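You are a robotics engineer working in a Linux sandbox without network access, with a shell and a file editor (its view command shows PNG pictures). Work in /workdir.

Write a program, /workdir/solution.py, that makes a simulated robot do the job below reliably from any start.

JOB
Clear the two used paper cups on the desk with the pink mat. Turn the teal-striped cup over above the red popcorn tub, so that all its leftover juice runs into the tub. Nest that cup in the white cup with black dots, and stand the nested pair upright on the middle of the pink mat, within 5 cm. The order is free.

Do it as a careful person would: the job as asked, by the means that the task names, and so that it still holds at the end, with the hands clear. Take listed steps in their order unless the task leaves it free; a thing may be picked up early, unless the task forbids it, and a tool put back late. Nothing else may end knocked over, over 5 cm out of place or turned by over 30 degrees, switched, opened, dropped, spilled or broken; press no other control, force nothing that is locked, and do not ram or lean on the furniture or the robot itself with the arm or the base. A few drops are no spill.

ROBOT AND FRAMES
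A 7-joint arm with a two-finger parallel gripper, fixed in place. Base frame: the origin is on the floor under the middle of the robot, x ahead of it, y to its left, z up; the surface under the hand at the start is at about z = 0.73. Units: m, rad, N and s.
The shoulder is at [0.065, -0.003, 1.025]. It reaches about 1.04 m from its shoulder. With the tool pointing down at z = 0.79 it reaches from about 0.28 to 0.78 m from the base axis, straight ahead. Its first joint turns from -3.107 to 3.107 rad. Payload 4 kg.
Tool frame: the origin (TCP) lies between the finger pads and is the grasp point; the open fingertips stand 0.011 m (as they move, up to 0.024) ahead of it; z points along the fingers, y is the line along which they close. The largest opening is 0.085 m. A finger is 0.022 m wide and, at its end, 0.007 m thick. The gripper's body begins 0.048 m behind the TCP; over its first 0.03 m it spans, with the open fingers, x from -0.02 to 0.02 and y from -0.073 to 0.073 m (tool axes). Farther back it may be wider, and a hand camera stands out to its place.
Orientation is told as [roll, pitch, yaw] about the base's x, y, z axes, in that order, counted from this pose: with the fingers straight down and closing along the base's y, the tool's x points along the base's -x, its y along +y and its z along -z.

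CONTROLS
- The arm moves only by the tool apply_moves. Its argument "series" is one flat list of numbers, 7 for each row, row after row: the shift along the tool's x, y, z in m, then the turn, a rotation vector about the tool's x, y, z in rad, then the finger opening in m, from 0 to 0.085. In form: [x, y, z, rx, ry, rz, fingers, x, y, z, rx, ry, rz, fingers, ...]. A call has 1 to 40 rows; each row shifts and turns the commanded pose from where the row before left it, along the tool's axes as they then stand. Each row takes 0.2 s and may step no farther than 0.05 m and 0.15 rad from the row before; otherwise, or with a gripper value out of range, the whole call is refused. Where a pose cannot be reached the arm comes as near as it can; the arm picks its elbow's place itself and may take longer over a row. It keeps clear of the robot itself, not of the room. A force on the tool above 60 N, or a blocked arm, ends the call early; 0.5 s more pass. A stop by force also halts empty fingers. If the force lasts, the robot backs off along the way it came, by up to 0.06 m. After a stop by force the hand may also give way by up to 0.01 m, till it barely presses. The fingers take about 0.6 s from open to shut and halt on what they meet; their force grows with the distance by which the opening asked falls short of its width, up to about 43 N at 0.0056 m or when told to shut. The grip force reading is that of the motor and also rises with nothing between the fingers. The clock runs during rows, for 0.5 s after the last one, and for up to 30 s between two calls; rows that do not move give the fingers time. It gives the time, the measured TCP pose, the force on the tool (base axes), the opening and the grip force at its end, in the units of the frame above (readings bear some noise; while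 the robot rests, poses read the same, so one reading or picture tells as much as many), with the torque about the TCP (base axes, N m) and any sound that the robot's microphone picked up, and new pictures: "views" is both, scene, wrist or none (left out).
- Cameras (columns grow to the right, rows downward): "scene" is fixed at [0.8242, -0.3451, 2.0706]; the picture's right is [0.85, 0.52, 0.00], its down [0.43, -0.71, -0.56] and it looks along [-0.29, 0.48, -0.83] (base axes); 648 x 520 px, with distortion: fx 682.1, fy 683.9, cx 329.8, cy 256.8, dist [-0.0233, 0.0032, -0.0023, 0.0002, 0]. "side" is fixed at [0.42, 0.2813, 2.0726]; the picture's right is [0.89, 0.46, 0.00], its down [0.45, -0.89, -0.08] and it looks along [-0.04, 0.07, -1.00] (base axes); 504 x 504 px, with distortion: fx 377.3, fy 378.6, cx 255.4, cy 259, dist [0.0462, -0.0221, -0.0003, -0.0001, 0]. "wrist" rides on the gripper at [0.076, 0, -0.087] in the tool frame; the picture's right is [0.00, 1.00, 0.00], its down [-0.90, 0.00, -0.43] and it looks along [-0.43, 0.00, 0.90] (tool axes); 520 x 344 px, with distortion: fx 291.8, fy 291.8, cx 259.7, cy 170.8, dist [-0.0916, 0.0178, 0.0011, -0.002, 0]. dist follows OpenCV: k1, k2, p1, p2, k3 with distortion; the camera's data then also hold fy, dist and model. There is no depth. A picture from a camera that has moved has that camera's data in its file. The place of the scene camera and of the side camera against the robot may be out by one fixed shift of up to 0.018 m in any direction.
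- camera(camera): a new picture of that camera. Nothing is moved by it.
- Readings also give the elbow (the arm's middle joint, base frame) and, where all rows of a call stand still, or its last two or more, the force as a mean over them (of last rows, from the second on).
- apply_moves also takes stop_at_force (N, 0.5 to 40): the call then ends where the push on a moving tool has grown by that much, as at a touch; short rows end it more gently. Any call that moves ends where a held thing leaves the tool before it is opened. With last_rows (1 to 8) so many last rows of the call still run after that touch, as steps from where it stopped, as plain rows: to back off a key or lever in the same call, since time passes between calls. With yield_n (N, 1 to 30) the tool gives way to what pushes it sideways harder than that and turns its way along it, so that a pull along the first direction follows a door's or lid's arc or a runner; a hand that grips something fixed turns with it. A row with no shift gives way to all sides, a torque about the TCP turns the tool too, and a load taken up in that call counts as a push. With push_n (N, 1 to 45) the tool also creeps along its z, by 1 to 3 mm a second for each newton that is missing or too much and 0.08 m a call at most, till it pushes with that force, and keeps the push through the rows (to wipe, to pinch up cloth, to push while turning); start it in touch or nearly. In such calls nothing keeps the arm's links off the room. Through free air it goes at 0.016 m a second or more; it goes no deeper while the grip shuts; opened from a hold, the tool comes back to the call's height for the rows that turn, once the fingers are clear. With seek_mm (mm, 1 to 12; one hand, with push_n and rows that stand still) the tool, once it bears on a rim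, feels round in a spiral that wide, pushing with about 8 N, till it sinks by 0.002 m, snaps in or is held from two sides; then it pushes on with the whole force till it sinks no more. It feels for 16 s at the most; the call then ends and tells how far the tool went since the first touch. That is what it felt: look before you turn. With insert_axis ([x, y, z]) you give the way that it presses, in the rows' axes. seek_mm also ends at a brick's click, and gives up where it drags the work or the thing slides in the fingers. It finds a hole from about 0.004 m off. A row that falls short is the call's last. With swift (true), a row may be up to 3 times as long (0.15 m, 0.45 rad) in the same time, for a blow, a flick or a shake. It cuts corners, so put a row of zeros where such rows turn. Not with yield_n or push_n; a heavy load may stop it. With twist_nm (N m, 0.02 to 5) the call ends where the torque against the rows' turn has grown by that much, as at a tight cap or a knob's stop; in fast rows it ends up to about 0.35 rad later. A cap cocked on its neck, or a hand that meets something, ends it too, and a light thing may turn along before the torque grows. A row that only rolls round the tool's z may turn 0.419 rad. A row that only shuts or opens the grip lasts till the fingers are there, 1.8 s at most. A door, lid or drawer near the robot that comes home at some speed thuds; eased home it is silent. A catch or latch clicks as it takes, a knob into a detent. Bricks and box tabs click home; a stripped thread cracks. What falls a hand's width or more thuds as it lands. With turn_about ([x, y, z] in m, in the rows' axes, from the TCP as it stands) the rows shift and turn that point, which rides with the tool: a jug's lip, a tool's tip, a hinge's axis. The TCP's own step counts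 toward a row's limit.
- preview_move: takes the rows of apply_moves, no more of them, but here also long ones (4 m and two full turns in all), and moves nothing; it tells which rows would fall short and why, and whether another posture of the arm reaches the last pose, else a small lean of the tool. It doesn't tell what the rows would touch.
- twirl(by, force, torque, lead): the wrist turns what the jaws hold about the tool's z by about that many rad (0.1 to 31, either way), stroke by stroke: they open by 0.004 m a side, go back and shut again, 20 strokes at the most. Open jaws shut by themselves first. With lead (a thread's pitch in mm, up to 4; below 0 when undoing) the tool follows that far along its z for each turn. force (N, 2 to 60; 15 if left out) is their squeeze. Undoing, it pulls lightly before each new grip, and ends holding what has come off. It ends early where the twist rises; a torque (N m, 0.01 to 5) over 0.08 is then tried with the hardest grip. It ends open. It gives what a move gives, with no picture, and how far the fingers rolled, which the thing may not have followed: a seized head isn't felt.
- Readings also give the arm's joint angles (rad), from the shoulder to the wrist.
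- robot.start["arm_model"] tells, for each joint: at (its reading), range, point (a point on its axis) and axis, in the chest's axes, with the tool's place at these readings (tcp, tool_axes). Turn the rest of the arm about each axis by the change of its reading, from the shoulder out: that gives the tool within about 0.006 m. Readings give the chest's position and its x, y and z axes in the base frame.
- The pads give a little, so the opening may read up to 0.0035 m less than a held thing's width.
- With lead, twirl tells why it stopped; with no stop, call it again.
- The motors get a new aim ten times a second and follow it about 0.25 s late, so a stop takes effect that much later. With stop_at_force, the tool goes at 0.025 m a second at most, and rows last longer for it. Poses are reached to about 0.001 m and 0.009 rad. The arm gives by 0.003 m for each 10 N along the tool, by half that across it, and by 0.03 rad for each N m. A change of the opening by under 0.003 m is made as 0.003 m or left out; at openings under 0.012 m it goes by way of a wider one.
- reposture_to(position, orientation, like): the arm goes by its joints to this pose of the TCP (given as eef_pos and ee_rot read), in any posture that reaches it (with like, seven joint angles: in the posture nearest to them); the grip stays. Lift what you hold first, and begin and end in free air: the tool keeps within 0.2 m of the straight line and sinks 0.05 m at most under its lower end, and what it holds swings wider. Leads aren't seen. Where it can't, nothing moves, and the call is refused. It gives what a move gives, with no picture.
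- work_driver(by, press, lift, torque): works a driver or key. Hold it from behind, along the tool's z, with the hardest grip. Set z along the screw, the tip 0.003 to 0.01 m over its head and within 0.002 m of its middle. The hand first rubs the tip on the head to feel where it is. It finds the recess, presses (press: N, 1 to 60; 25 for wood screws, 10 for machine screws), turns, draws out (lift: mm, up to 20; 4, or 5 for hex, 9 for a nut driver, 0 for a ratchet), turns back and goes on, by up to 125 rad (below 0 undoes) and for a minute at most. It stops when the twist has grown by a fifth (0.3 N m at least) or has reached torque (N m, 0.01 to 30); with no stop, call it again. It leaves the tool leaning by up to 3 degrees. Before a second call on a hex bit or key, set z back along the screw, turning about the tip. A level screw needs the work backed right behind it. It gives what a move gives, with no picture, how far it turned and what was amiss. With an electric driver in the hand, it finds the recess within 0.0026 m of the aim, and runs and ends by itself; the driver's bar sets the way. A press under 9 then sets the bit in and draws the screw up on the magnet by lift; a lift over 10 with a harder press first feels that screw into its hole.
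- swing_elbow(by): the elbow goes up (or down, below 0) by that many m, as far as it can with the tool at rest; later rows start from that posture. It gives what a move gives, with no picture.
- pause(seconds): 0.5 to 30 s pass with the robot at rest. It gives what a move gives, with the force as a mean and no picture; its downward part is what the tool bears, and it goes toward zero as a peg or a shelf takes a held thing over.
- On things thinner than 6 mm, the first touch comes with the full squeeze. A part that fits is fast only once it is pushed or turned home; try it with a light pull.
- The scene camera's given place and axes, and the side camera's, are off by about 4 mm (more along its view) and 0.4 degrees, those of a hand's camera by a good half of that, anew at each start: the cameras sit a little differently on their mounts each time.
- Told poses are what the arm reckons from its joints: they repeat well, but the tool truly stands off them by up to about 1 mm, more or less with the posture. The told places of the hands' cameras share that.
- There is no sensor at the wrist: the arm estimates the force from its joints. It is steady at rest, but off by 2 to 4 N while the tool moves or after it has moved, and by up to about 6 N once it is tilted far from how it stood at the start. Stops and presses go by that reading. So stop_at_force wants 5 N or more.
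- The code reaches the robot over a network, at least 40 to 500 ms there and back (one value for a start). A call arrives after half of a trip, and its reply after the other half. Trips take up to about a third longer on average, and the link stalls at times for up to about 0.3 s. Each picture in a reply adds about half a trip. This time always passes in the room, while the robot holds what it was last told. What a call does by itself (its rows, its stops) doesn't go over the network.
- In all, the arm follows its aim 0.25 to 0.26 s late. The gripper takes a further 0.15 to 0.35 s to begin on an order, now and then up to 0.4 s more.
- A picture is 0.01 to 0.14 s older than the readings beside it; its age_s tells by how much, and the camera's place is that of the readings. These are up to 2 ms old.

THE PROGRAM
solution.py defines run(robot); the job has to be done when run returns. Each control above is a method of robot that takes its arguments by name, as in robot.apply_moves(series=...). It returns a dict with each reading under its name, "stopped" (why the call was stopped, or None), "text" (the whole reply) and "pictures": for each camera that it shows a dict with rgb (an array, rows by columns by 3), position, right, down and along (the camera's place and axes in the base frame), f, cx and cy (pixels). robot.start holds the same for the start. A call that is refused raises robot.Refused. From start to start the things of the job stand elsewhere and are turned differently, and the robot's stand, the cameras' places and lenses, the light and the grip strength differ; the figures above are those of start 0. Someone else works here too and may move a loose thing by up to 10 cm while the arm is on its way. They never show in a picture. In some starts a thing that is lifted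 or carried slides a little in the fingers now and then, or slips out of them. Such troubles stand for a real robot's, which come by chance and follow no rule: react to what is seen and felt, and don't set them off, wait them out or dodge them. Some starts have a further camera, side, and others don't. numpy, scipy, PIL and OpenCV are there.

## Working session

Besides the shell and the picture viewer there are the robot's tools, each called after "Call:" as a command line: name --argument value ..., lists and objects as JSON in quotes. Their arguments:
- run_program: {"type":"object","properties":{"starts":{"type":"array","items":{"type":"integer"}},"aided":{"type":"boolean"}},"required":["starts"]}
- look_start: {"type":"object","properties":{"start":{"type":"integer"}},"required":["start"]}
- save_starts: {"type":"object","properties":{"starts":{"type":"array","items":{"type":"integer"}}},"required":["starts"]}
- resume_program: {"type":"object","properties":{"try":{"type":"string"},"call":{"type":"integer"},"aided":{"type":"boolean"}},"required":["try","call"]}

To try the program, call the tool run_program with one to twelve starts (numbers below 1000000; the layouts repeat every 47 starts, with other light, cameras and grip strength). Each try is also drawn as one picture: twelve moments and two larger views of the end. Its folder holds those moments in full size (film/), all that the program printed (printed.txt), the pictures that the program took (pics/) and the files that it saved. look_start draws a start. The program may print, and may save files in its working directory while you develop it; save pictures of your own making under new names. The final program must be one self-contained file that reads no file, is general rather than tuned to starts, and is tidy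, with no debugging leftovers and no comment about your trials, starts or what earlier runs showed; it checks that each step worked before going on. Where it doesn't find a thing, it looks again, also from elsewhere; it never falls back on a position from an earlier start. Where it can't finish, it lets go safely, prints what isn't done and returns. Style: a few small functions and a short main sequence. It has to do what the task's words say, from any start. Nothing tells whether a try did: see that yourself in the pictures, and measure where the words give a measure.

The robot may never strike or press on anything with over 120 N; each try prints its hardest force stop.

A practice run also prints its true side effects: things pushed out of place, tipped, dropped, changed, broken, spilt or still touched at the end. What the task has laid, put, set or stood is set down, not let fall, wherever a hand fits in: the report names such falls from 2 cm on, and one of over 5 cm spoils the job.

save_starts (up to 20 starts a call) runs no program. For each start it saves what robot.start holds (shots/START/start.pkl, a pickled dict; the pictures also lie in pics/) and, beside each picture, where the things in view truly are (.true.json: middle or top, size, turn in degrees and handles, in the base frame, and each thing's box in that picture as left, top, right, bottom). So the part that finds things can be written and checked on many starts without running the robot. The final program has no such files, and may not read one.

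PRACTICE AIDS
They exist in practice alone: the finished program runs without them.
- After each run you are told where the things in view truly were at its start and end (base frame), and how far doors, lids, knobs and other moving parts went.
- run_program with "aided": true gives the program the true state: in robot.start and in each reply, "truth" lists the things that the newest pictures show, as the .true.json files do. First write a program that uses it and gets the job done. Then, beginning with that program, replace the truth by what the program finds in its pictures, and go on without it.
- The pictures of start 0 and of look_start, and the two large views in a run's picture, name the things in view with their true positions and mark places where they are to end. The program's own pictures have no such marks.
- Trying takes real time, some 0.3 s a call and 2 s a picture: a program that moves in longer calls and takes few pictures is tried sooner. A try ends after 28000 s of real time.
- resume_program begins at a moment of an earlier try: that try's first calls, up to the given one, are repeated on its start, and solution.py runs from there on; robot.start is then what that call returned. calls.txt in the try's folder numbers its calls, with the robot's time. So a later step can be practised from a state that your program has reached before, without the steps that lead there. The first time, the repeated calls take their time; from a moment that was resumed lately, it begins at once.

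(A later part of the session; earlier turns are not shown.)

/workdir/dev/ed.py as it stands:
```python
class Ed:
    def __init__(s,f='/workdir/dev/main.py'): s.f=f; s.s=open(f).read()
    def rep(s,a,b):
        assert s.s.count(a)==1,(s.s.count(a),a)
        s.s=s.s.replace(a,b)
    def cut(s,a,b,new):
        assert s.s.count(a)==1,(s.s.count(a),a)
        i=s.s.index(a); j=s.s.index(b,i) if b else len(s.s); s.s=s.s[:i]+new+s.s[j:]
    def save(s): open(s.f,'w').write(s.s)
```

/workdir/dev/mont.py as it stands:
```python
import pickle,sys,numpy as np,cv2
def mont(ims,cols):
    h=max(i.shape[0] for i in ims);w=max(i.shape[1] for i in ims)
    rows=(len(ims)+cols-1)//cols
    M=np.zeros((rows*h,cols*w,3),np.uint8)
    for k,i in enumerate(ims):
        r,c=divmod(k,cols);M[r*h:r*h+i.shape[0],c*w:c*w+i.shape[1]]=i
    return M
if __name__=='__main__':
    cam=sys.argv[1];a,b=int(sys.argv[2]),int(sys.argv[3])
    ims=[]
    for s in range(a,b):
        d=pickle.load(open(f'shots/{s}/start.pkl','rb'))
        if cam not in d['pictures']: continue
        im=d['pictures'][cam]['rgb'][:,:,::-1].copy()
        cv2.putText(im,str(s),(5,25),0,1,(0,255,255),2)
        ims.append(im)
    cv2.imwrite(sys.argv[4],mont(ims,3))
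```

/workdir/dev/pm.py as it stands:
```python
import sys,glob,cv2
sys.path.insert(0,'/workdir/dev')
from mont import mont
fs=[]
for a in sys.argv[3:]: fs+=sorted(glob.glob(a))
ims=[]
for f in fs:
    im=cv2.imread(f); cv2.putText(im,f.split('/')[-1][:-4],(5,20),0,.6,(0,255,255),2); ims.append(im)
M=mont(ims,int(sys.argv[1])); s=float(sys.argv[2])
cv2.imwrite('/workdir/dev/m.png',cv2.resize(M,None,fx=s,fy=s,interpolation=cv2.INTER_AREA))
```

```bash
cd /workdir/dev; cp main.py main_v6.py; python3 - <<'E'
from ed import Ed
import re
e=Ed()
e.s=''.join(l for l in e.s.splitlines(True) if not re.match(r"\s+print\('(near|tub|bite|posture|lying|way)'",l))
e.rep("""    angle = np.concatenate([np.where(above > 0, np.pi, flank) * (2 * t - 1),
                            np.where(above < -height, np.pi, flank) * (2 * t - 1), flank + 0 * t, -flank + 0 * t], axis=1)
""","""    rim_arc, foot_arc = (np.where(whole, np.pi, flank) * (2 * t - 1) for whole in (above > 0, above < -height))
    angle = np.concatenate([rim_arc, foot_arc, flank + 0 * t, -flank + 0 * t], axis=1)
""")
e.rep("""    score = np.nansum(-(under * np.exp(-2j * np.angle(pieces))).real * abs(pieces), 1) / (np.nansum(abs(pieces), 1) + 1)
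""","""    agreement = -(under * np.exp(-2j * np.angle(pieces))).real
    score = np.nansum(agreement * abs(pieces), 1) / (np.nansum(abs(pieces), 1) + 1)
""")
e.save()
E
grep -n "print" main.py; awk 'length>120{print FILENAME": "FNR": "length}' main.py; python3 - <<'E'
import ast,re
s=open('/workdir/dev/main.py').read()
t=ast.parse(s)
names=set()
for n in ast.walk(t):
    if isinstance(n,(ast.FunctionDef,ast.ClassDef)): names.add(n.name)
for n in t.body:
    if isinstance(n,ast.Assign):
        for x in ast.walk(n.targets[0]):
            if isinstance(x,ast.Name): names.add(x.id)
    if isinstance(n,(ast.Import,ast.ImportFrom)):
        for a in n.names: names.add(a.asname or a.name)
for n in sorted(names):
    c=len(re.findall(r'\b'+n+r'\b',s))
    if c<2: print('unused',n)
print(len(s.splitlines()))
E
```

```text
856:            print(f"{step.__name__}: {trouble}")
870:            print(f"make_safe: {trouble}")
872:    print("Not done: " + "; ".join(undone) if undone else "Done.")
unused run
872
```

```bash
cd /workdir; cat dev/main.py dev/wrap.py > solution.py; python3 -c "import solution"
```

```text
(no output)
```

Call:
run_program --starts '[47,48,50,52,55,56,57,60,61,63,65,66]'

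```text
start 47: the program ran to its end; ended at 148 s after 64 calls; force stops 0; side effects: none; picture: runs/032_start47/film.png
truly, at the start (base frame, m): treat cup middle [0.553, 0.295, 0.765], turned 139.0 degrees; popcorn tub middle [0.544, 0.071, 0.785], turned 32.0 degrees; treat cup middle [0.693, 0.51, 0.765], turned 59.0 degrees; pink desk mat middle [0.216, 0.654, 0.731], turned 47.0 degrees
truly, at the end (base frame, m): treat cup middle [0.205, 0.654, 0.794], turned 115.0 degrees; popcorn tub middle [0.544, 0.071, 0.785], turned 32.0 degrees; treat cup middle [0.205, 0.654, 0.768], turned 94.0 degrees; pink desk mat middle [0.216, 0.654, 0.731], turned 47.0 degrees
truly, parts that move: grey office chair seat turns from 0 (shut) to 360 (open) degrees: 0 at the start, 0 to 0 on the way, 0 at the end
Done.

start 48: the program ran to its end; ended at 181 s after 98 calls; force stops 0; side effects: none; picture: runs/032_start48/film.png
truly, at the start (base frame, m): treat cup middle [0.567, 0.04, 0.765], turned -62.0 degrees; popcorn tub middle [0.797, 0.286, 0.785], turned 48.0 degrees; treat cup middle [0.696, 0.467, 0.765], turned -60.0 degrees; pink desk mat middle [0.251, 0.619, 0.731], turned 47.0 degrees
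truly, at the end (base frame, m): treat cup middle [0.251, 0.624, 0.794], turned -55.0 degrees; popcorn tub middle [0.797, 0.286, 0.785], turned 48.0 degrees; treat cup middle [0.25, 0.624, 0.768], turned -81.0 degrees; pink desk mat middle [0.251, 0.619, 0.731], turned 47.0 degrees; plate pack middle [0.636, 0.778, 0.74], turned 45.0 degrees
centre_dotted: the dotted cup has moved
centre_dotted: the cup slipped out of the fingers
centre_dotted: the cup slipped out of the fingers
Done.

start 50: the program ran to its end; ended at 1278 s after 408 calls; force stops 0; side effects: none; picture: runs/032_start50/film.png
truly, at the start (base frame, m): treat cup middle [0.473, -0.132, 0.765], turned 79.0 degrees; popcorn tub middle [0.382, -0.438, 0.785], turned 13.0 degrees; treat cup middle [0.65, -0.306, 0.765], turned -167.0 degrees; pink desk mat middle [0.495, 0.279, 0.731], turned -179.0 degrees
truly, at the end (base frame, m): treat cup middle [0.452, 0.131, 0.768], turned 99.0 degrees; popcorn tub middle [0.382, -0.438, 0.785], turned 13.0 degrees; treat cup middle [0.487, 0.289, 0.768], turned -110.0 degrees; pink desk mat middle [0.495, 0.279, 0.731], turned -179.0 degrees
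centre_dotted: the dotted cup has moved
nest_teal: the cup slipped out of the fingers
nest_teal: the nested pair is nowhere to be seen
nest_teal: the nested pair is nowhere to be seen
nest_teal: the nested pair is nowhere to be seen
nest_teal: the nested pair is nowhere to be seen
nest_teal: the nested pair is nowhere to be seen
nest_teal: the nested pair is nowhere to be seen
nest_teal: the nested pair is nowhere to be seen
nest_teal: the nested pair is nowhere to be seen
nest_teal: the nested pair is nowhere to be seen
nest_teal: the nested pair is nowhere to be seen
nest_teal: the nested pair is nowhere to be seen
Not done: nest the teal cup in the dotted one; leave the nested pair on the middle of the mat

start 52: the program ran to its end; ended at 139 s after 65 calls; force stops 0; side effects: none; picture: runs/032_start52/film.png
truly, at the start (base frame, m): treat cup middle [0.631, 0.354, 0.765], turned -88.0 degrees; popcorn tub middle [0.583, 0.089, 0.785], turned -120.0 degrees; treat cup middle [0.471, 0.373, 0.765], turned -86.0 degrees; pink desk mat middle [0.145, 0.654, 0.731], turned 47.0 degrees
truly, at the end (base frame, m): treat cup middle [0.142, 0.659, 0.795], turned -86.0 degrees; popcorn tub middle [0.583, 0.089, 0.785], turned -120.0 degrees; treat cup middle [0.142, 0.659, 0.768], turned -126.0 degrees; pink desk mat middle [0.145, 0.654, 0.731], turned 47.0 degrees
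Done.

start 55: the program ran to its end; ended at 169 s after 67 calls; force stops 0; side effects: none; picture: runs/032_start55/film.png
truly, at the start (base frame, m): treat cup middle [0.528, -0.038, 0.765], turned 24.0 degrees; popcorn tub middle [0.705, 0.166, 0.785], turned 141.0 degrees; treat cup middle [0.609, 0.299, 0.765], turned -167.0 degrees; pink desk mat middle [0.216, 0.583, 0.731], turned 47.0 degrees
truly, at the end (base frame, m): treat cup middle [0.198, 0.595, 0.794], turned 57.0 degrees; popcorn tub middle [0.705, 0.166, 0.785], turned 141.0 degrees; treat cup middle [0.198, 0.596, 0.768], turned -147.0 degrees; pink desk mat middle [0.216, 0.583, 0.731], turned 47.0 degrees; plate pack middle [0.601, 0.742, 0.74], turned 45.0 degrees
truly, parts that move: grey office chair seat turns from 0 (shut) to 360 (open) degrees: 0 at the start, 0 to 0 on the way, 0 at the end
Done.

start 56: the program ran to its end; ended at 163 s after 69 calls; force stops 0; side effects: none; picture: runs/032_start56/film.png
truly, at the start (base frame, m): treat cup middle [0.502, 0.273, 0.765], turned -61.0 degrees; popcorn tub middle [0.562, 0.077, 0.785], turned -48.0 degrees; treat cup middle [0.754, 0.229, 0.765], turned -132.0 degrees; pink desk mat middle [0.18, 0.619, 0.731], turned 47.0 degrees
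truly, at the end (base frame, m): treat cup middle [0.166, 0.619, 0.794], turned 85.0 degrees; popcorn tub middle [0.562, 0.077, 0.785], turned -48.0 degrees; treat cup middle [0.166, 0.619, 0.768], turned -69.0 degrees; pink desk mat middle [0.18, 0.619, 0.731], turned 47.0 degrees; plate pack middle [0.566, 0.778, 0.74], turned 45.0 degrees
truly, parts that move: grey office chair seat turns from 0 (shut) to 360 (open) degrees: 0 at the start, 0 to 0 on the way, 0 at the end
Done.

start 57: the program ran to its end; ended at 151 s after 64 calls; force stops 0; side effects: none; picture: runs/032_start57/film.png
truly, at the start (base frame, m): treat cup middle [0.45, 0.259, 0.765], turned 5.0 degrees; popcorn tub middle [0.714, 0.194, 0.785], turned -101.0 degrees; treat cup middle [0.627, 0.462, 0.765], turned 38.0 degrees; pink desk mat middle [0.216, 0.654, 0.731], turned 47.0 degrees
truly, at the end (base frame, m): treat cup middle [0.202, 0.655, 0.794], turned -23.0 degrees; popcorn tub middle [0.714, 0.194, 0.785], turned -101.0 degrees; treat cup middle [0.202, 0.655, 0.768], turned 80.0 degrees; pink desk mat middle [0.216, 0.654, 0.731], turned 47.0 degrees
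Done.

start 60: the program ran to its end; ended at 216 s after 100 calls; force stops 0; side effects: none; picture: runs/032_start60/film.png
truly, at the start (base frame, m): treat cup middle [0.53, 0.424, 0.765], turned -29.0 degrees; popcorn tub middle [0.517, 0.158, 0.785], turned 113.0 degrees; treat cup middle [0.697, 0.312, 0.765], turned 114.0 degrees; pink desk mat middle [0.18, 0.689, 0.731], turned 47.0 degrees
truly, at the end (base frame, m): treat cup middle [0.171, 0.705, 0.795], turned -145.0 degrees; popcorn tub middle [0.517, 0.158, 0.785], turned 113.0 degrees; treat cup middle [0.171, 0.705, 0.768], turned 103.0 degrees; pink desk mat middle [0.18, 0.689, 0.731], turned 47.0 degrees
nest_teal: the cup met something on its way down
Done.

start 61: the program ran to its end; ended at 154 s after 65 calls; force stops 0; side effects: none; picture: runs/032_start61/film.png
truly, at the start (base frame, m): treat cup middle [0.414, 0.161, 0.765], turned 85.0 degrees; popcorn tub middle [0.655, 0.067, 0.785], turned -49.0 degrees; treat cup middle [0.728, 0.561, 0.765], turned 108.0 degrees; pink desk mat middle [0.216, 0.583, 0.731], turned 47.0 degrees
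truly, at the end (base frame, m): treat cup middle [0.209, 0.581, 0.795], turned 97.0 degrees; popcorn tub middle [0.655, 0.067, 0.785], turned -49.0 degrees; treat cup middle [0.21, 0.581, 0.768], turned 108.0 degrees; pink desk mat middle [0.216, 0.583, 0.731], turned 47.0 degrees; plate pack middle [0.601, 0.742, 0.74], turned 45.0 degrees
Done.

start 63: the program ran to its end; ended at 853 s after 340 calls; force stops 0; side effects: none; picture: runs/032_start63/film.png
truly, at the start (base frame, m): treat cup middle [0.561, 0.088, 0.765], turned -177.0 degrees; popcorn tub middle [0.648, 0.423, 0.785], turned -28.0 degrees; treat cup middle [0.473, 0.265, 0.765], turned 43.0 degrees; pink desk mat middle [0.216, 0.654, 0.731], turned 47.0 degrees
truly, at the end (base frame, m): treat cup middle [0.327, 0.502, 0.768], turned 6.0 degrees; popcorn tub middle [0.648, 0.423, 0.785], turned -28.0 degrees; treat cup middle [0.206, 0.655, 0.768], turned 5.0 degrees; pink desk mat middle [0.216, 0.654, 0.731], turned 47.0 degrees
centre_dotted: the dotted cup has moved
empty_teal: the tub has moved
empty_teal: the tub has moved
empty_teal: the tub has moved
empty_teal: the tub has moved
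empty_teal: the tub has moved
empty_teal: the tub has moved
empty_teal: the tub has moved
empty_teal: the tub has moved
empty_teal: the tub has moved
empty_teal: the tub has moved
empty_teal: the tub has moved
empty_teal: the tub has moved
Not done: pour the juice of the teal cup into the tub; nest the teal cup in the dotted one; leave the nested pair on the middle of the mat

start 65: the program ran to its end; ended at 334 s after 151 calls; force stops 0; side effects: none; picture: runs/032_start65/film.png
truly, at the start (base frame, m): treat cup middle [0.397, 0.161, 0.765], turned 53.0 degrees; popcorn tub middle [0.507, 0.083, 0.785], turned 148.0 degrees; treat cup middle [0.602, 0.384, 0.765], turned -170.0 degrees; pink desk mat middle [0.216, 0.654, 0.731], turned 47.0 degrees
truly, at the end (base frame, m): treat cup middle [0.206, 0.664, 0.794], turned -46.0 degrees; popcorn tub middle [0.507, 0.083, 0.785], turned 148.0 degrees; treat cup middle [0.206, 0.664, 0.768], turned -128.0 degrees; pink desk mat middle [0.216, 0.654, 0.731], turned 47.0 degrees
centre_dotted: the cup slipped out of the fingers
nest_teal: the cup slipped out of the fingers
nest_teal: the cup met something on its way down
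Done.

start 66: the program ran to its end; ended at 182 s after 89 calls; force stops 0; side effects: none; picture: runs/032_start66/film.png
truly, at the start (base frame, m): treat cup middle [0.46, -0.142, 0.765], turned -117.0 degrees; popcorn tub middle [0.438, -0.431, 0.785], turned 34.0 degrees; treat cup middle [0.66, -0.316, 0.765], turned 44.0 degrees; pink desk mat middle [0.515, 0.31, 0.731], turned 2.0 degrees
truly, at the end (base frame, m): treat cup middle [0.509, 0.323, 0.794], turned -139.0 degrees; popcorn tub middle [0.438, -0.431, 0.785], turned 34.0 degrees; treat cup middle [0.509, 0.323, 0.768], turned 114.0 degrees; pink desk mat middle [0.515, 0.31, 0.731], turned 2.0 degrees; plate pack middle [0.9, 0.15, 0.74], turned 0.0 degrees
nest_teal: the cup slipped out of the fingers
Done.
```

```bash
cd /workdir; cut -c1-170 runs/032_start50/trace.txt | sed -n 1,125p
```

```text
1 get_ready/survey/mat_corners/views/picture scene
2 get_ready/survey/search/views/picture scene
3 get_ready/survey/search/views/picture side
4 get_ready/survey/search/views/picture scene
5 get_ready/survey/search/views/picture scene
6 get_ready/take_posture/swing 0 t17.0 [0.625, -0.316, 1.1] w85.2 f0.1 Fz2 |q[-0.6, 0.3, -0.1, 1.9, 0.5, -0.1, -0.5] el[0.16, -0.07, 1.43]
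7 centre_dotted/approach/travel/swing 0 t19.6 [0.498, -0.262, 0.96] w85.2 f0.0 Fz2 |q[-0.5, 0.3, 0.0, 2.3, -0.0, -0.3, -0.1] el[0.16, -0.06, 1.43]
8 centre_dotted/approach/travel/follow/send 1 t20.5 [0.497, -0.262, 0.96] w85.2 f0.0 Fz2 |q[-0.5, 0.3, 0.0, 2.3, -0.0, -0.3, -0.1] el[0.16, -0.06, 1.43]
9 centre_dotted/approach/look/picture wrist
10 centre_dotted/approach/look/picture scene
11 centre_dotted/pick/grasp/follow/send 5 t26.9 [0.572, -0.291, 0.845] w36.4 f0.0 Fz2 |q[-0.5, 0.7, 0.0, 2.2, -0.1, -0.6, -0.1] el[0.3, -0.13, 1.35]
12 centre_dotted/pick/grasp/picture wrist
13 make_safe/rise/follow/send 3 t28.5 [0.572, -0.291, 0.96] w36.4 f0.1 Fz2 |q[-0.4, 0.4, 0.1, 2.1, -0.1, -0.2, -0.1] el[0.21, -0.07, 1.41]
14 centre_dotted/approach/travel/swing 0 t30.2 [0.498, -0.238, 0.96] w36.4 f0.0 Fz2 |q[-0.4, 0.3, -0.0, 2.4, -0.2, -0.4, 0.0] el[0.16, -0.05, 1.43]
15 centre_dotted/approach/travel/follow/send 1 t31.1 [0.498, -0.239, 0.96] w36.4 f0.0 Fz2 |q[-0.5, 0.3, -0.0, 2.4, -0.2, -0.4, 0.0] el[0.15, -0.05, 1.43]
16 centre_dotted/approach/look/picture wrist
17 centre_dotted/approach/look/picture scene
18 centre_dotted/approach/travel/swing 0 t41.2 [0.601, -0.289, 0.96] w36.4 f0.1 Fz2 |q[-0.7, 0.5, -0.0, 1.9, 1.5, -0.5, -1.1] el[0.2, -0.13, 1.4]
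19 centre_dotted/approach/travel/swing 0 t45.4 [0.493, -0.452, 0.96] w36.4 f0.1 Fz1 |q[-1.2, 1.0, 0.0, 0.9, 2.3, -1.6, -1.3] el[0.19, -0.33, 1.25]
20 centre_dotted/approach/travel/follow/send 1 t46.2 [0.493, -0.452, 0.96] w36.4 f0.2 Fz1 |q[-1.2, 1.0, 0.0, 0.9, 2.3, -1.6, -1.3] el[0.19, -0.33, 1.25]
21 centre_dotted/approach/look/picture wrist
22 centre_dotted/approach/look/picture scene
23 centre_dotted/pick/grasp/follow/send 5 t52.6 [0.562, -0.404, 0.845] w36.4 f0.1 Fz2 |q[-1.1, 1.1, -0.0, 1.0, 2.3, -1.3, -1.2] el[0.24, -0.34, 1.21]
24 centre_dotted/pick/grasp/picture wrist
25 centre_dotted/pick/grasp/follow/send 5 t54.7 [0.609, -0.369, 0.806] w36.4 f0.0 Fz1 |q[-1.0, 1.2, -0.0, 1.0, 2.2, -1.2, -1.1] el[0.27, -0.32, 1.19]
26 centre_dotted/pick/grasp/fingers 4 t57.0 [0.61, -0.37, 0.806] w6.8 f39.3 Fz-0 |q[-1.0, 1.2, -0.0, 1.0, 2.2, -1.2, -1.1] el[0.27, -0.32, 1.19]
27 centre_dotted/pick/grasp/fingers 1 t57.8 [0.61, -0.37, 0.806] w6.8 f39.6 Fz-0 |q[-1.0, 1.2, -0.0, 1.0, 2.2, -1.2, -1.1] el[0.27, -0.32, 1.19]
28 centre_dotted/pick/follow/send 2 t58.9 [0.609, -0.37, 0.821] w6.8 f39.5 Fz2 |q[-1.0, 1.1, -0.1, 1.1, 2.3, -1.2, -1.2] el[0.27, -0.32, 1.2]
29 centre_dotted/set_down/carry/follow/send 26 t64.8 [0.522, 0.283, 0.848] w6.8 f39.4 Fz1 |q[-0.1, 0.9, -0.4, 1.6, 2.4, -0.9, -1.0] el[0.39, -0.05, 1.29]
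30 centre_dotted/set_down/lower/send 10 t67.5 [0.523, 0.281, 0.81] w6.8 f39.0 Fz1 |q[-0.1, 1.0, -0.4, 1.6, 2.3, -0.8, -1.0] el[0.41, -0.05, 1.26]
31 centre_dotted/set_down/let_go/fingers 4 t69.4 [0.523, 0.281, 0.81] w36.0 f0.1 Fz1 |q[-0.1, 1.0, -0.4, 1.6, 2.3, -0.8, -1.0] el[0.41, -0.05, 1.26]
32 centre_dotted/set_down/let_go/fingers 1 t70.2 [0.523, 0.281, 0.81] w36.0 f0.1 Fz1 |q[-0.1, 1.0, -0.4, 1.6, 2.3, -0.8, -1.0] el[0.41, -0.05, 1.26]
33 centre_dotted/set_down/let_go/follow/send 3 t71.5 [0.522, 0.281, 0.85] w36.0 f0.0 Fz-1 |q[-0.1, 0.9, -0.4, 1.6, 2.3, -0.9, -1.0] el[0.38, -0.05, 1.29]
34 centre_dotted/approach/travel/rise/follow/send 3 t73.0 [0.523, 0.281, 0.961] w36.0 f0.1 Fz0 |q[-0.1, 0.7, -0.4, 1.6, 2.4, -1.1, -1.2] el[0.33, -0.04, 1.35]
35 centre_dotted/approach/travel/swing 0 t75.5 [0.569, 0.147, 0.96] w36.0 f0.0 Fz1 |q[-0.1, 0.9, 0.0, 1.2, 2.4, -1.6, -1.0] el[0.38, -0.04, 1.3]
36 centre_dotted/approach/travel/follow/send 1 t76.4 [0.569, 0.147, 0.96] w36.0 f0.0 Fz1 |q[-0.1, 0.9, 0.0, 1.2, 2.4, -1.6, -1.0] el[0.38, -0.04, 1.3]
37 centre_dotted/approach/look/picture wrist
38 centre_dotted/approach/look/picture scene
39 empty_teal/approach/travel/swing 0 t83.5 [0.314, -0.498, 0.96] w36.0 f0.1 Fz2 |q[-1.5, 0.9, 0.1, 1.1, 2.3, -1.7, -1.1] el[0.09, -0.33, 1.28]
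40 empty_teal/approach/travel/swing 0 t85.5 [0.234, -0.534, 0.96] w36.0 f0.0 Fz1 |q[-1.6, 0.9, 0.1, 1.0, 2.3, -1.7, -1.1] el[0.04, -0.34, 1.28]
41 empty_teal/approach/travel/follow/send 1 t86.4 [0.234, -0.534, 0.96] w36.0 f0.1 Fz1 |q[-1.6, 0.9, 0.1, 1.0, 2.3, -1.7, -1.1] el[0.04, -0.34, 1.28]
42 empty_teal/approach/look/picture wrist
43 empty_teal/approach/look/picture scene
44 empty_teal/approach/travel/swing 0 t93.3 [0.385, -0.278, 0.96] w36.0 f0.1 Fz-0 |q[-1.2, 0.7, -0.0, 1.6, 2.4, -1.5, -0.8] el[0.14, -0.24, 1.36]
45 empty_teal/approach/travel/follow/send 1 t94.2 [0.386, -0.277, 0.96] w36.0 f0.2 Fz2 |q[-1.2, 0.7, -0.0, 1.6, 2.4, -1.5, -0.9] el[0.14, -0.24, 1.36]
46 empty_teal/approach/look/picture wrist
47 empty_teal/approach/look/picture scene
48 empty_teal/pick/grasp/follow/send 5 t99.0 [0.449, -0.209, 0.845] w36.0 f0.1 Fz2 |q[-1.1, 0.8, -0.1, 1.8, 2.3, -1.1, -0.7] el[0.2, -0.27, 1.31]
49 empty_teal/pick/grasp/picture wrist
50 empty_teal/pick/grasp/follow/send 5 t101.2 [0.491, -0.163, 0.806] w36.0 f0.1 Fz1 |q[-1.0, 0.9, -0.1, 1.8, 2.2, -0.9, -0.7] el[0.24, -0.28, 1.29]
51 empty_teal/pick/grasp/fingers 4 t103.3 [0.491, -0.163, 0.806] w6.8 f39.5 Fz1 |q[-1.0, 0.9, -0.1, 1.8, 2.2, -0.9, -0.7] el[0.24, -0.28, 1.29]
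52 empty_teal/pick/grasp/fingers 1 t104.3 [0.491, -0.163, 0.806] w6.8 f39.1 Fz1 |q[-1.0, 0.9, -0.1, 1.8, 2.2, -0.9, -0.7] el[0.24, -0.28, 1.29]
53 empty_teal/pick/follow/send 2 t105.4 [0.49, -0.163, 0.821] w6.8 f39.8 Fz0 |q[-1.0, 0.9, -0.1, 1.8, 2.2, -1.0, -0.7] el[0.23, -0.27, 1.3]
54 empty_teal/pour/carry/follow/send 19 t110.7 [0.373, -0.524, 0.937] w6.0 f38.3 Fz1 |q[-1.4, 0.8, 0.1, 1.4, 2.1, -1.2, -1.2] el[0.11, -0.29, 1.32]
55 empty_teal/pour/follow/send 9 t113.1 [0.403, -0.504, 0.957] w6.0 f38.7 Fz2 |q[-1.5, 0.8, -0.1, 1.5, 2.0, -1.1, -0.4] el[0.09, -0.29, 1.32]
56 empty_teal/pour/picture wrist
57 empty_teal/pour/follow/send 30 t120.1 [0.37, -0.428, 0.928] w5.6 f37.2 Fz1 |q[-1.8, 1.1, -0.4, 1.8, 1.8, -1.2, 1.6] el[-0.04, -0.35, 1.24]
58 empty_teal/pour/follow/send 21 t124.9 [0.342, -0.404, 0.995] w5.6 f36.7 Fz1 |q[-2.0, 1.2, -0.6, 1.9, 1.9, -1.4, 2.7] el[-0.11, -0.35, 1.18]
59 empty_teal/pour/follow/send 24 t130.5 [0.372, -0.525, 0.936] w5.2 f37.1 Fz1 |q[-1.3, 0.8, 0.3, 1.4, 2.0, -1.3, -1.1] el[0.14, -0.29, 1.32]
60 empty_teal/picture wrist
61 nest_teal/nest/approach/carry/follow/send 28 t136.8 [0.473, 0.143, 0.851] w0.0 f32.1 Fz1 STOP stopped in row 28: the held thing left the tool; the command |q[-0.4, 0.7
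62 nest_teal/nest/approach/carry/follow/send/check_grip/fingers 4 t138.3 [0.473, 0.143, 0.851] w0.0 f32.3 Fz1 |q[-0.4, 0.7, -0.2, 2.1, 1.9, -0.8, -0.6] el[0.31, -0.11, 1.
63 nest_teal/nest/approach/carry/follow/send/check_grip/fingers 1 t139.1 [0.473, 0.143, 0.851] w0.0 f32.2 Fz1 |q[-0.4, 0.7, -0.2, 2.1, 1.9, -0.8, -0.6] el[0.31, -0.11, 1.
64 make_safe/let_go/fingers 4 t141.0 [0.473, 0.143, 0.851] w36.0 f0.0 Fz1 |q[-0.4, 0.7, -0.2, 2.1, 1.9, -0.8, -0.6] el[0.31, -0.11, 1.34]
65 make_safe/let_go/fingers 1 t142.1 [0.473, 0.143, 0.851] w36.0 f0.0 Fz1 |q[-0.4, 0.7, -0.2, 2.1, 1.9, -0.8, -0.6] el[0.31, -0.11, 1.34]
66 make_safe/let_go/follow/send 3 t143.3 [0.474, 0.143, 0.891] w36.0 f0.1 Fz1 |q[-0.4, 0.6, -0.2, 2.1, 2.0, -0.8, -0.7] el[0.28, -0.09, 1.37]
67 make_safe/rise/follow/send 2 t144.6 [0.474, 0.142, 0.96] w36.0 f0.0 Fz1 |q[-0.4, 0.4, -0.2, 2.0, 2.1, -1.0, -0.9] el[0.22, -0.07, 1.41]
68 survey/search/views/picture scene
69 nest_teal/approach/travel/swing 0 t151.6 [0.731, 0.415, 0.96] w36.0 f0.0 Fz0 |q[0.5, 0.8, 0.1, 1.4, 2.3, -0.2, -2.1] el[0.31, 0.14, 1.33]
70 nest_teal/approach/travel/swing 0 t158.2 [0.734, 0.463, 0.96] w36.0 f0.1 Fz1 |q[0.6, 0.8, 0.0, 1.3, 0.3, 0.2, -0.2] el[0.31, 0.17, 1.31]
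71 nest_teal/approach/travel/follow/send 1 t159.1 [0.734, 0.463, 0.96] w36.0 f0.1 Fz1 |q[0.6, 0.8, -0.0, 1.3, 0.3, 0.2, -0.2] el[0.31, 0.17, 1.31]
72 nest_teal/approach/look/picture wrist
73 nest_teal/approach/look/picture scene
74 nest_teal/approach/search/views/picture scene
75 nest_teal/approach/travel/swing 0 t163.9 [0.734, 0.463, 0.96] w36.0 f0.0 Fz1 |q[0.6, 0.8, -0.0, 1.3, 0.3, 0.2, -0.2] el[0.31, 0.17, 1.31]
76 nest_teal/approach/travel/follow/send 1 t164.8 [0.734, 0.463, 0.96] w36.0 f0.0 Fz1 |q[0.6, 0.8, -0.0, 1.3, 0.3, 0.2, -0.2] el[0.31, 0.17, 1.31]
77 nest_teal/approach/look/picture wrist
78 nest_teal/approach/look/picture scene
79 nest_teal/approach/search/views/swing 0 t169.4 [0.478, 0.148, 1.12] w36.0 f0.1 Fz1 |q[0.4, -0.0, 0.0, 1.8, 0.0, 0.9, -0.1] el[0.05, -0.01, 1.44]
80 nest_teal/approach/search/views/picture wrist
81 nest_teal/approach/search/views/swing 0 t179.6 [0.631, 0.196, 1.12] w36.0 f0.2 Fz0 |q[0.4, 0.2, 0.0, 1.8, 0.1, 0.3, -0.1] el[0.13, 0.02, 1.44]
82 nest_teal/approach/search/views/picture wrist
83 nest_teal/approach/search/views/swing 0 t188.7 [0.33, 0.376, 1.12] w36.0 f0.1 Fz1 |q[0.9, 0.0, -0.1, 1.7, 0.1, 0.9, -0.2] el[0.07, 0.01, 1.44]
84 nest_teal/approach/search/views/picture wrist
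85 nest_teal/approach/search/views/swing 0 t197.5 [0.436, 0.496, 1.12] w36.0 f0.0 Fz1 |q[1.0, 0.2, 0.0, 1.7, 0.3, 0.3, -0.3] el[0.12, 0.08, 1.43]
86 nest_teal/approach/search/views/picture wrist
87 nest_teal/approach/search/views/swing 0 t206.6 [0.134, 0.482, 1.12] w36.0 f0.0 Fz2 |q[1.4, 0.1, -0.1, 1.6, 0.1, 1.0, -0.2] el[0.07, 0.04, 1.44]
88 nest_teal/approach/search/views/picture wrist
89 nest_teal/approach/search/views/swing 0 t216.4 [0.177, 0.637, 1.12] w36.0 f0.1 Fz1 |q[1.4, 0.3, -0.0, 1.6, 0.3, 0.4, -0.4] el[0.08, 0.12, 1.43]
90 nest_teal/approach/search/views/picture wrist
91 nest_teal/approach/search/views/swing 0 t227.9 [0.485, -0.123, 1.12] w36.0 f0.0 Fz1 |q[0.0, -0.0, 0.3, 1.8, -0.0, 0.9, 0.1] el[0.05, -0.01, 1.44]
92 nest_teal/approach/search/views/picture wrist
93 nest_teal/approach/search/views/swing 0 t237.6 [0.64, -0.163, 1.12] w36.0 f0.0 Fz1 |q[-0.3, 0.2, 0.0, 1.8, -0.1, 0.3, 0.1] el[0.13, -0.03, 1.44]
94 nest_teal/approach/search/views/picture wrist
95 nest_teal/approach/search/views/swing 0 t247.0 [0.349, -0.358, 1.12] w36.0 f0.0 Fz2 |q[-0.7, 0.0, 0.2, 1.7, -0.1, 0.9, 0.2] el[0.06, -0.01, 1.44]
96 nest_teal/approach/search/views/picture wrist
97 nest_teal/approach/search/views/swing 0 t256.3 [0.46, -0.473, 1.12] w36.0 f0.2 Fz1 |q[-0.9, 0.2, 0.0, 1.7, -0.3, 0.3, 0.4] el[0.12, -0.07, 1.44]
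98 nest_teal/approach/search/views/picture wrist
99 survey/search/views/picture scene
100 nest_teal/approach/travel/swing 0 t269.5 [0.77, 0.376, 0.972] w36.0 f0.1 Fz1 |q[0.5, 0.8, -0.0, 1.3, 0.3, 0.2, -0.2] el[0.32, 0.14, 1.33]
101 nest_teal/approach/travel/swing 0 t271.4 [0.735, 0.462, 0.961] w36.0 f0.0 Fz0 |q[0.6, 0.8, 0.0, 1.3, 0.3, 0.2, -0.2] el[0.31, 0.17, 1.31]
102 nest_teal/approach/travel/follow/send 1 t273.0 [0.733, 0.463, 0.96] w36.0 f0.1 Fz-0 |q[0.6, 0.8, -0.0, 1.3, 0.3, 0.2, -0.2] el[0.31, 0.17, 1.31]
103 nest_teal/approach/look/picture wrist
104 nest_teal/approach/look/picture scene
105 nest_teal/approach/search/views/picture scene
106 nest_teal/approach/travel/swing 0 t277.8 [0.734, 0.463, 0.96] w36.0 f0.0 Fz1 |q[0.6, 0.8, 0.0, 1.3, 0.3, 0.2, -0.2] el[0.31, 0.18, 1.31]
107 nest_teal/approach/travel/follow/send 1 t278.7 [0.734, 0.463, 0.96] w36.0 f0.1 Fz1 |q[0.6, 0.8, 0.0, 1.3, 0.3, 0.2, -0.2] el[0.31, 0.18, 1.31]
108 nest_teal/approach/look/picture wrist
109 nest_teal/approach/look/picture scene
110 nest_teal/approach/search/views/swing 0 t283.2 [0.478, 0.148, 1.12] w36.0 f0.1 Fz1 |q[0.4, -0.0, 0.0, 1.8, 0.0, 0.9, -0.1] el[0.05, -0.01, 1.44]
111 nest_teal/approach/search/views/picture wrist
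112 nest_teal/approach/search/views/swing 0 t294.2 [0.631, 0.195, 1.12] w36.0 f0.1 Fz2 |q[0.4, 0.2, 0.0, 1.8, 0.1, 0.3, -0.1] el[0.13, 0.02, 1.44]
113 nest_teal/approach/search/views/picture wrist
114 nest_teal/approach/search/views/swing 0 t303.8 [0.33, 0.376, 1.12] w36.0 f0.0 Fz0 |q[0.9, 0.0, -0.1, 1.7, 0.1, 0.9, -0.2] el[0.07, 0.01, 1.45]
115 nest_teal/approach/search/views/picture wrist
116 nest_teal/approach/search/views/swing 0 t314.4 [0.435, 0.496, 1.12] w36.0 f0.0 Fz1 |q[1.0, 0.2, 0.0, 1.7, 0.3, 0.3, -0.3] el[0.12, 0.08, 1.44]
117 nest_teal/approach/search/views/picture wrist
118 nest_teal/approach/search/views/swing 0 t324.9 [0.133, 0.482, 1.12] w36.0 f0.0 Fz-0 |q[1.4, 0.1, -0.0, 1.6, 0.1, 1.0, -0.2] el[0.07, 0.04, 1.44]
119 nest_teal/approach/search/views/picture wrist
120 nest_teal/approach/search/views/swing 0 t333.8 [0.177, 0.636, 1.119] w36.0 f0.0 Fz1 |q[1.4, 0.3, -0.0, 1.6, 0.3, 0.4, -0.4] el[0.08, 0.11, 1.43]
121 nest_teal/approach/search/views/picture wrist
122 nest_teal/approach/search/views/swing 0 t346.0 [0.484, -0.123, 1.12] w36.0 f0.1 Fz0 |q[-0.0, -0.0, 0.3, 1.8, -0.0, 0.9, 0.1] el[0.05, -0.0, 1.44]
123 nest_teal/approach/search/views/picture wrist
124 nest_teal/approach/search/views/swing 0 t355.6 [0.639, -0.163, 1.12] w36.0 f0.0 Fz1 |q[-0.3, 0.2, 0.0, 1.8, -0.1, 0.3, 0.2] el[0.13, -0.02, 1.44]
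125 nest_teal/approach/search/views/picture wrist
```

```bash
cd /workdir; cut -c1-150 runs/032_start63/trace.txt | sed -n 25,85p; cat dev/pp.py dev/rec.py
```

```text
25 centre_dotted/pick/grasp/fingers 4 t62.7 [0.5, 0.315, 0.806] w6.5 f26.6 Fz-1 |q[0.1, 1.0, -0.1, 1.5, 2.3, -1.1, -0.6] el[0.41, 0.04, 1.25]
26 centre_dotted/pick/grasp/fingers 1 t63.9 [0.5, 0.315, 0.806] w6.5 f26.4 Fz-1 |q[0.1, 1.0, -0.1, 1.5, 2.3, -1.1, -0.6] el[0.41, 0.04, 1.25]
27 centre_dotted/pick/follow/send 2 t65.3 [0.5, 0.316, 0.821] w6.5 f26.5 Fz0 |q[0.1, 1.0, -0.1, 1.5, 2.3, -1.2, -0.6] el[0.41, 0.04, 1.26]
28 centre_dotted/set_down/carry/follow/send 19 t70.1 [0.173, 0.648, 0.85] w6.5 f26.6 Fz0 |q[1.4, 0.8, 0.0, 2.0, 0.0, -0.4, 0.1] el[0.11, 0.28, 1.33]
29 centre_dotted/set_down/lower/send 10 t73.1 [0.174, 0.649, 0.81] w6.5 f26.6 Fz1 |q[1.4, 0.8, 0.0, 2.0, 0.0, -0.5, 0.1] el[0.11, 0.31, 1.3]
30 centre_dotted/set_down/let_go/fingers 4 t75.5 [0.174, 0.649, 0.81] w36.0 f0.0 Fz1 |q[1.4, 0.8, 0.0, 2.0, 0.0, -0.5, 0.1] el[0.11, 0.31, 1.3]
31 centre_dotted/set_down/let_go/fingers 1 t76.7 [0.174, 0.649, 0.81] w36.0 f0.0 Fz1 |q[1.4, 0.8, 0.0, 2.0, 0.0, -0.5, 0.1] el[0.11, 0.31, 1.3]
32 centre_dotted/set_down/let_go/follow/send 3 t78.3 [0.174, 0.649, 0.851] w36.0 f0.1 Fz1 |q[1.4, 0.7, 0.0, 2.0, 0.0, -0.4, 0.1] el[0.11, 0.28, 1.33]
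33 centre_dotted/approach/travel/rise/follow/send 3 t80.1 [0.174, 0.649, 0.96] w36.0 f0.1 Fz-1 |q[1.4, 0.5, 0.0, 1.9, 0.0, -0.1, 0.1] el[0.1, 0.21, 1.
34 centre_dotted/approach/travel/swing 0 t82.5 [0.158, 0.499, 0.96] w36.0 f0.1 Fz0 |q[1.4, 0.3, -0.0, 2.3, 0.0, -0.4, 0.1] el[0.09, 0.11, 1.43]
35 centre_dotted/approach/travel/follow/send 1 t83.6 [0.158, 0.5, 0.96] w36.0 f0.1 Fz0 |q[1.3, 0.3, -0.0, 2.3, 0.1, -0.4, 0.1] el[0.09, 0.11, 1.43]
36 centre_dotted/approach/look/picture wrist
37 centre_dotted/approach/look/picture scene
38 empty_teal/approach/travel/swing 0 t91.5 [0.506, 0.341, 0.96] w36.0 f0.0 Fz-0 |q[0.6, 0.4, 0.0, 2.2, 0.0, -0.3, 0.1] el[0.18, 0.08, 1.42]
39 empty_teal/approach/travel/follow/send 1 t92.7 [0.505, 0.342, 0.96] w36.0 f0.1 Fz-1 |q[0.7, 0.4, 0.0, 2.2, 0.0, -0.3, 0.1] el[0.18, 0.09, 1.42]
40 empty_teal/approach/look/picture wrist
41 empty_teal/approach/look/picture scene
42 empty_teal/approach/travel/swing 0 t101.8 [0.607, 0.289, 0.96] w36.0 f0.1 Fz-1 |q[0.2, 0.5, -0.0, 1.9, 1.6, -0.6, -1.0] el[0.27, 0.04, 1.39]
43 empty_teal/approach/travel/swing 0 t106.1 [0.579, -0.08, 0.96] w36.0 f0.0 Fz-1 |q[-0.5, 0.9, 0.0, 1.2, 2.4, -1.6, -1.0] el[0.33, -0.17, 1.3]
44 empty_teal/approach/travel/follow/send 1 t107.4 [0.579, -0.078, 0.961] w36.0 f0.1 Fz-1 |q[-0.5, 0.9, 0.0, 1.2, 2.4, -1.6, -1.0] el[0.33, -0.17, 1.3
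45 empty_teal/approach/look/picture wrist
46 empty_teal/approach/look/picture scene
47 empty_teal/pick/grasp/follow/send 5 t114.3 [0.588, 0.014, 0.845] w36.0 f0.0 Fz1 |q[-0.4, 1.0, 0.0, 1.4, 2.3, -1.3, -0.9] el[0.37, -0.14, 1.27]
48 empty_teal/pick/grasp/picture wrist
49 empty_teal/pick/grasp/follow/send 5 t117.3 [0.593, 0.075, 0.806] w36.0 f0.0 Fz-0 |q[-0.3, 1.0, -0.0, 1.5, 2.2, -1.2, -0.8] el[0.4, -0.12, 1.25]
50 empty_teal/pick/grasp/fingers 4 t119.7 [0.593, 0.075, 0.807] w6.5 f27.0 Fz-0 |q[-0.3, 1.0, -0.0, 1.5, 2.2, -1.2, -0.8] el[0.4, -0.12, 1.25]
51 empty_teal/pick/grasp/fingers 1 t120.9 [0.593, 0.075, 0.807] w6.5 f27.0 Fz-0 |q[-0.3, 1.0, -0.0, 1.5, 2.2, -1.2, -0.8] el[0.4, -0.12, 1.25]
52 empty_teal/pick/follow/send 2 t122.3 [0.593, 0.075, 0.821] w6.5 f26.4 Fz-2 |q[-0.3, 1.0, -0.0, 1.5, 2.2, -1.2, -0.9] el[0.39, -0.11, 1.26]
53 empty_teal/pour/carry/follow/send 15 t126.5 [0.728, 0.405, 0.938] w6.5 f26.6 Fz1 |q[0.2, 1.1, -0.0, 0.7, 2.2, -1.2, -1.7] el[0.43, 0.09, 1.21]
54 empty_teal/pour/follow/send 9 t129.2 [0.713, 0.438, 0.956] w6.5 f26.7 Fz-2 |q[0.2, 1.1, -0.2, 0.8, 2.2, -1.1, -0.8] el[0.43, 0.07, 1.22]
55 empty_teal/pour/picture wrist
56 empty_teal/pour/follow/send 8 t132.5 [0.73, 0.404, 0.937] w6.5 f26.3 Fz1 |q[0.2, 1.1, 0.0, 0.7, 2.2, -1.2, -1.7] el[0.43, 0.09, 1.21]
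57 make_safe/set_down/carry/follow/send 22 t138.6 [0.348, 0.475, 0.851] w6.5 f26.2 Fz-1 |q[0.3, 1.1, -1.2, 2.3, 2.4, 1.1, -2.0] el[0.43, 0.09, 1.21]
58 make_safe/set_down/lower/send 11 t141.8 [0.349, 0.476, 0.81] w6.5 f26.5 Fz-2 |q[0.3, 1.2, -1.1, 2.3, 2.6, 1.2, -2.1] el[0.44, 0.11, 1.17]
59 make_safe/set_down/let_go/fingers 4 t143.9 [0.349, 0.475, 0.81] w36.0 f0.1 Fz-1 |q[0.3, 1.2, -1.1, 2.3, 2.6, 1.2, -2.1] el[0.44, 0.11, 1.17]
60 make_safe/set_down/let_go/fingers 1 t145.1 [0.349, 0.475, 0.81] w36.0 f0.0 Fz-1 |q[0.3, 1.2, -1.1, 2.3, 2.6, 1.2, -2.1] el[0.44, 0.11, 1.17]
61 make_safe/set_down/let_go/follow/send 3 t146.7 [0.349, 0.475, 0.85] w36.0 f0.1 Fz-0 |q[0.3, 1.1, -1.2, 2.3, 2.5, 1.1, -2.1] el[0.43, 0.1, 1.21]
62 make_safe/rise/follow/send 3 t148.4 [0.35, 0.476, 0.96] w36.0 f0.2 Fz0 |q[0.2, 0.8, -1.4, 2.2, 2.1, 0.9, -1.9] el[0.36, 0.04, 1.31]
63 empty_teal/approach/travel/swing 0 t156.6 [0.349, 0.476, 0.96] w36.0 f0.1 Fz0 |q[1.0, 0.4, -0.0, 2.2, -0.0, -0.3, -0.1] el[0.14, 0.12, 1.42]
64 empty_teal/approach/travel/swing 0 t158.7 [0.506, 0.342, 0.96] w36.0 f0.0 Fz-0 |q[0.6, 0.4, -0.0, 2.2, 0.0, -0.3, 0.1] el[0.18, 0.08, 1.42]
65 empty_teal/approach/travel/follow/send 1 t159.9 [0.505, 0.341, 0.96] w36.0 f0.0 Fz0 |q[0.7, 0.4, 0.0, 2.2, 0.0, -0.3, 0.1] el[0.18, 0.09, 1.42]
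66 empty_teal/approach/look/picture wrist
67 empty_teal/approach/look/picture scene
68 empty_teal/approach/travel/swing 0 t170.0 [0.49, 0.463, 0.96] w36.0 f0.1 Fz-1 |q[0.6, 0.5, -0.0, 1.8, 1.6, -0.6, -1.1] el[0.25, 0.11, 1.38]
69 empty_teal/approach/travel/swing 0 t174.2 [0.458, 0.409, 0.96] w36.0 f0.1 Fz1 |q[0.4, 0.9, 0.0, 1.1, 2.3, -1.6, -1.1] el[0.36, 0.13, 1.28]
70 empty_teal/approach/travel/follow/send 1 t175.3 [0.458, 0.409, 0.96] w36.0 f0.1 Fz1 |q[0.4, 0.9, 0.0, 1.1, 2.3, -1.6, -1.1] el[0.36, 0.13, 1.28]
71 empty_teal/approach/look/picture wrist
72 empty_teal/approach/look/picture scene
73 empty_teal/pick/grasp/follow/send 5 t183.7 [0.397, 0.472, 0.849] w36.0 f0.0 Fz-0 |q[0.5, 1.0, -0.0, 1.3, 2.3, -1.3, -1.0] el[0.37, 0.18, 1.25]
74 empty_teal/pick/grasp/picture wrist
75 empty_teal/pick/grasp/follow/send 5 t186.8 [0.357, 0.519, 0.808] w36.0 f0.0 Fz0 |q[0.6, 1.1, -0.0, 1.3, 2.2, -1.2, -1.0] el[0.36, 0.21, 1.23]
76 empty_teal/pick/grasp/fingers 4 t189.0 [0.357, 0.519, 0.809] w6.5 f26.5 Fz1 |q[0.6, 1.1, -0.0, 1.3, 2.2, -1.2, -1.0] el[0.36, 0.21, 1.23]
77 empty_teal/pick/grasp/fingers 1 t190.2 [0.357, 0.519, 0.809] w6.5 f27.3 Fz1 |q[0.6, 1.1, -0.0, 1.3, 2.2, -1.2, -1.0] el[0.36, 0.21, 1.23]
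78 empty_teal/pick/follow/send 2 t191.7 [0.357, 0.519, 0.823] w6.5 f27.2 Fz-1 |q[0.6, 1.0, -0.0, 1.3, 2.2, -1.2, -1.0] el[0.35, 0.21, 1.24]
79 empty_teal/pour/carry/follow/send 19 t196.7 [0.729, 0.403, 0.938] w6.5 f26.7 Fz2 |q[0.3, 1.1, 0.2, 0.7, 2.0, -1.3, -1.6] el[0.42, 0.11, 1.21]
80 empty_teal/pour/follow/send 9 t199.5 [0.712, 0.438, 0.955] w6.5 f27.2 Fz-2 |q[0.3, 1.1, 0.0, 0.8, 2.0, -1.2, -0.8] el[0.42, 0.09, 1.22]
81 empty_teal/pour/picture wrist
82 empty_teal/pour/follow/send 8 t202.9 [0.73, 0.403, 0.937] w6.5 f27.1 Fz-0 |q[0.3, 1.1, 0.2, 0.7, 2.1, -1.3, -1.6] el[0.42, 0.11, 1.21]
83 make_safe/set_down/carry/follow/send 22 t208.8 [0.349, 0.474, 0.852] w6.5 f27.6 Fz-2 |q[1.4, 0.7, 0.5, 2.3, 0.3, -0.7, -0.6] el[0.11, 0.27, 1.34]
84 make_safe/set_down/lower/send 11 t212.3 [0.348, 0.472, 0.81] w6.5 f26.1 Fz1 STOP stopped in row 11: the force on the tool changed by as much  |q[1.
85 make_safe/set_down/lower/send/check_grip/fingers 4 t214.1 [0.348, 0.472, 0.81] w6.5 f26.9 Fz1 |q[1.4, 0.8, 0.5, 2.3, 0.3, -0.9, -0.6] el[0.13, 0.31
from rec import *
import sys,os
fs=[]
for a in sys.argv[3:]:
    run,ns=a.split(':'); ns=[int(x) for x in ns.split(',')]
    fs+=[pic['file'] for n,w,c,pic,l,T,at in load('/workdir/runs/'+run) if n in ns]
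os.system('python3 /workdir/dev/pm.py %s %s '%tuple(sys.argv[1:3])+' '.join(fs))
import sys,pickle,json,glob,os
sys.path.insert(0,'/workdir/dev')
from main import *
def load(run):
    """yields (n, where, camera, pic, last reading, truth, belief)"""
    rec=pickle.load(open(run+'/rec.pkl','rb'))
    files=sorted(f for f in glob.glob(run+'/pics/*.json') if 'true' not in f and not os.path.basename(f).startswith('000'))
    last=None;i=0
    for n,name,where,r,at,cams in rec:
        if 'eef_pos' in r: last=r
        for c in cams:
            while not files[i].endswith('_'+c+'.json'): i+=1
            f=files[i];i+=1
            pic={k:(np.array(v) if isinstance(v,list) else v) for k,v in json.load(open(f)).items()}
            pic['rgb']=cv2.imread(f[:-5]+'.png')[:,:,::-1].copy(); pic['file']=f[:-5]+'.png'
            yield n,where,c,pic,last,r.get('truth'),at
def pose(l): return np.array(l['eef_pos']),Rotation.from_euler('xyz',l['ee_rot']).as_matrix()@TOOL_DOWN
```

```bash
cd /workdir/dev; cat pm.py; python3 pp.py 2 1 032_start50:68,72,82,84; cp m.png m1.png; python3 pp.py 2 1.4 032_start63:40,55,81,66
```

```text
import sys,glob,cv2
sys.path.insert(0,'/workdir/dev')
from mont import mont
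fs=[]
for a in sys.argv[3:]: fs+=sorted(glob.glob(a))
ims=[]
for f in fs:
    im=cv2.imread(f); cv2.putText(im,f.split('/')[-1][:-4],(5,20),0,.6,(0,255,255),2); ims.append(im)
M=mont(ims,int(sys.argv[1])); s=float(sys.argv[2])
cv2.imwrite('/workdir/dev/m.png',cv2.resize(M,None,fx=s,fy=s,interpolation=cv2.INTER_AREA))
```

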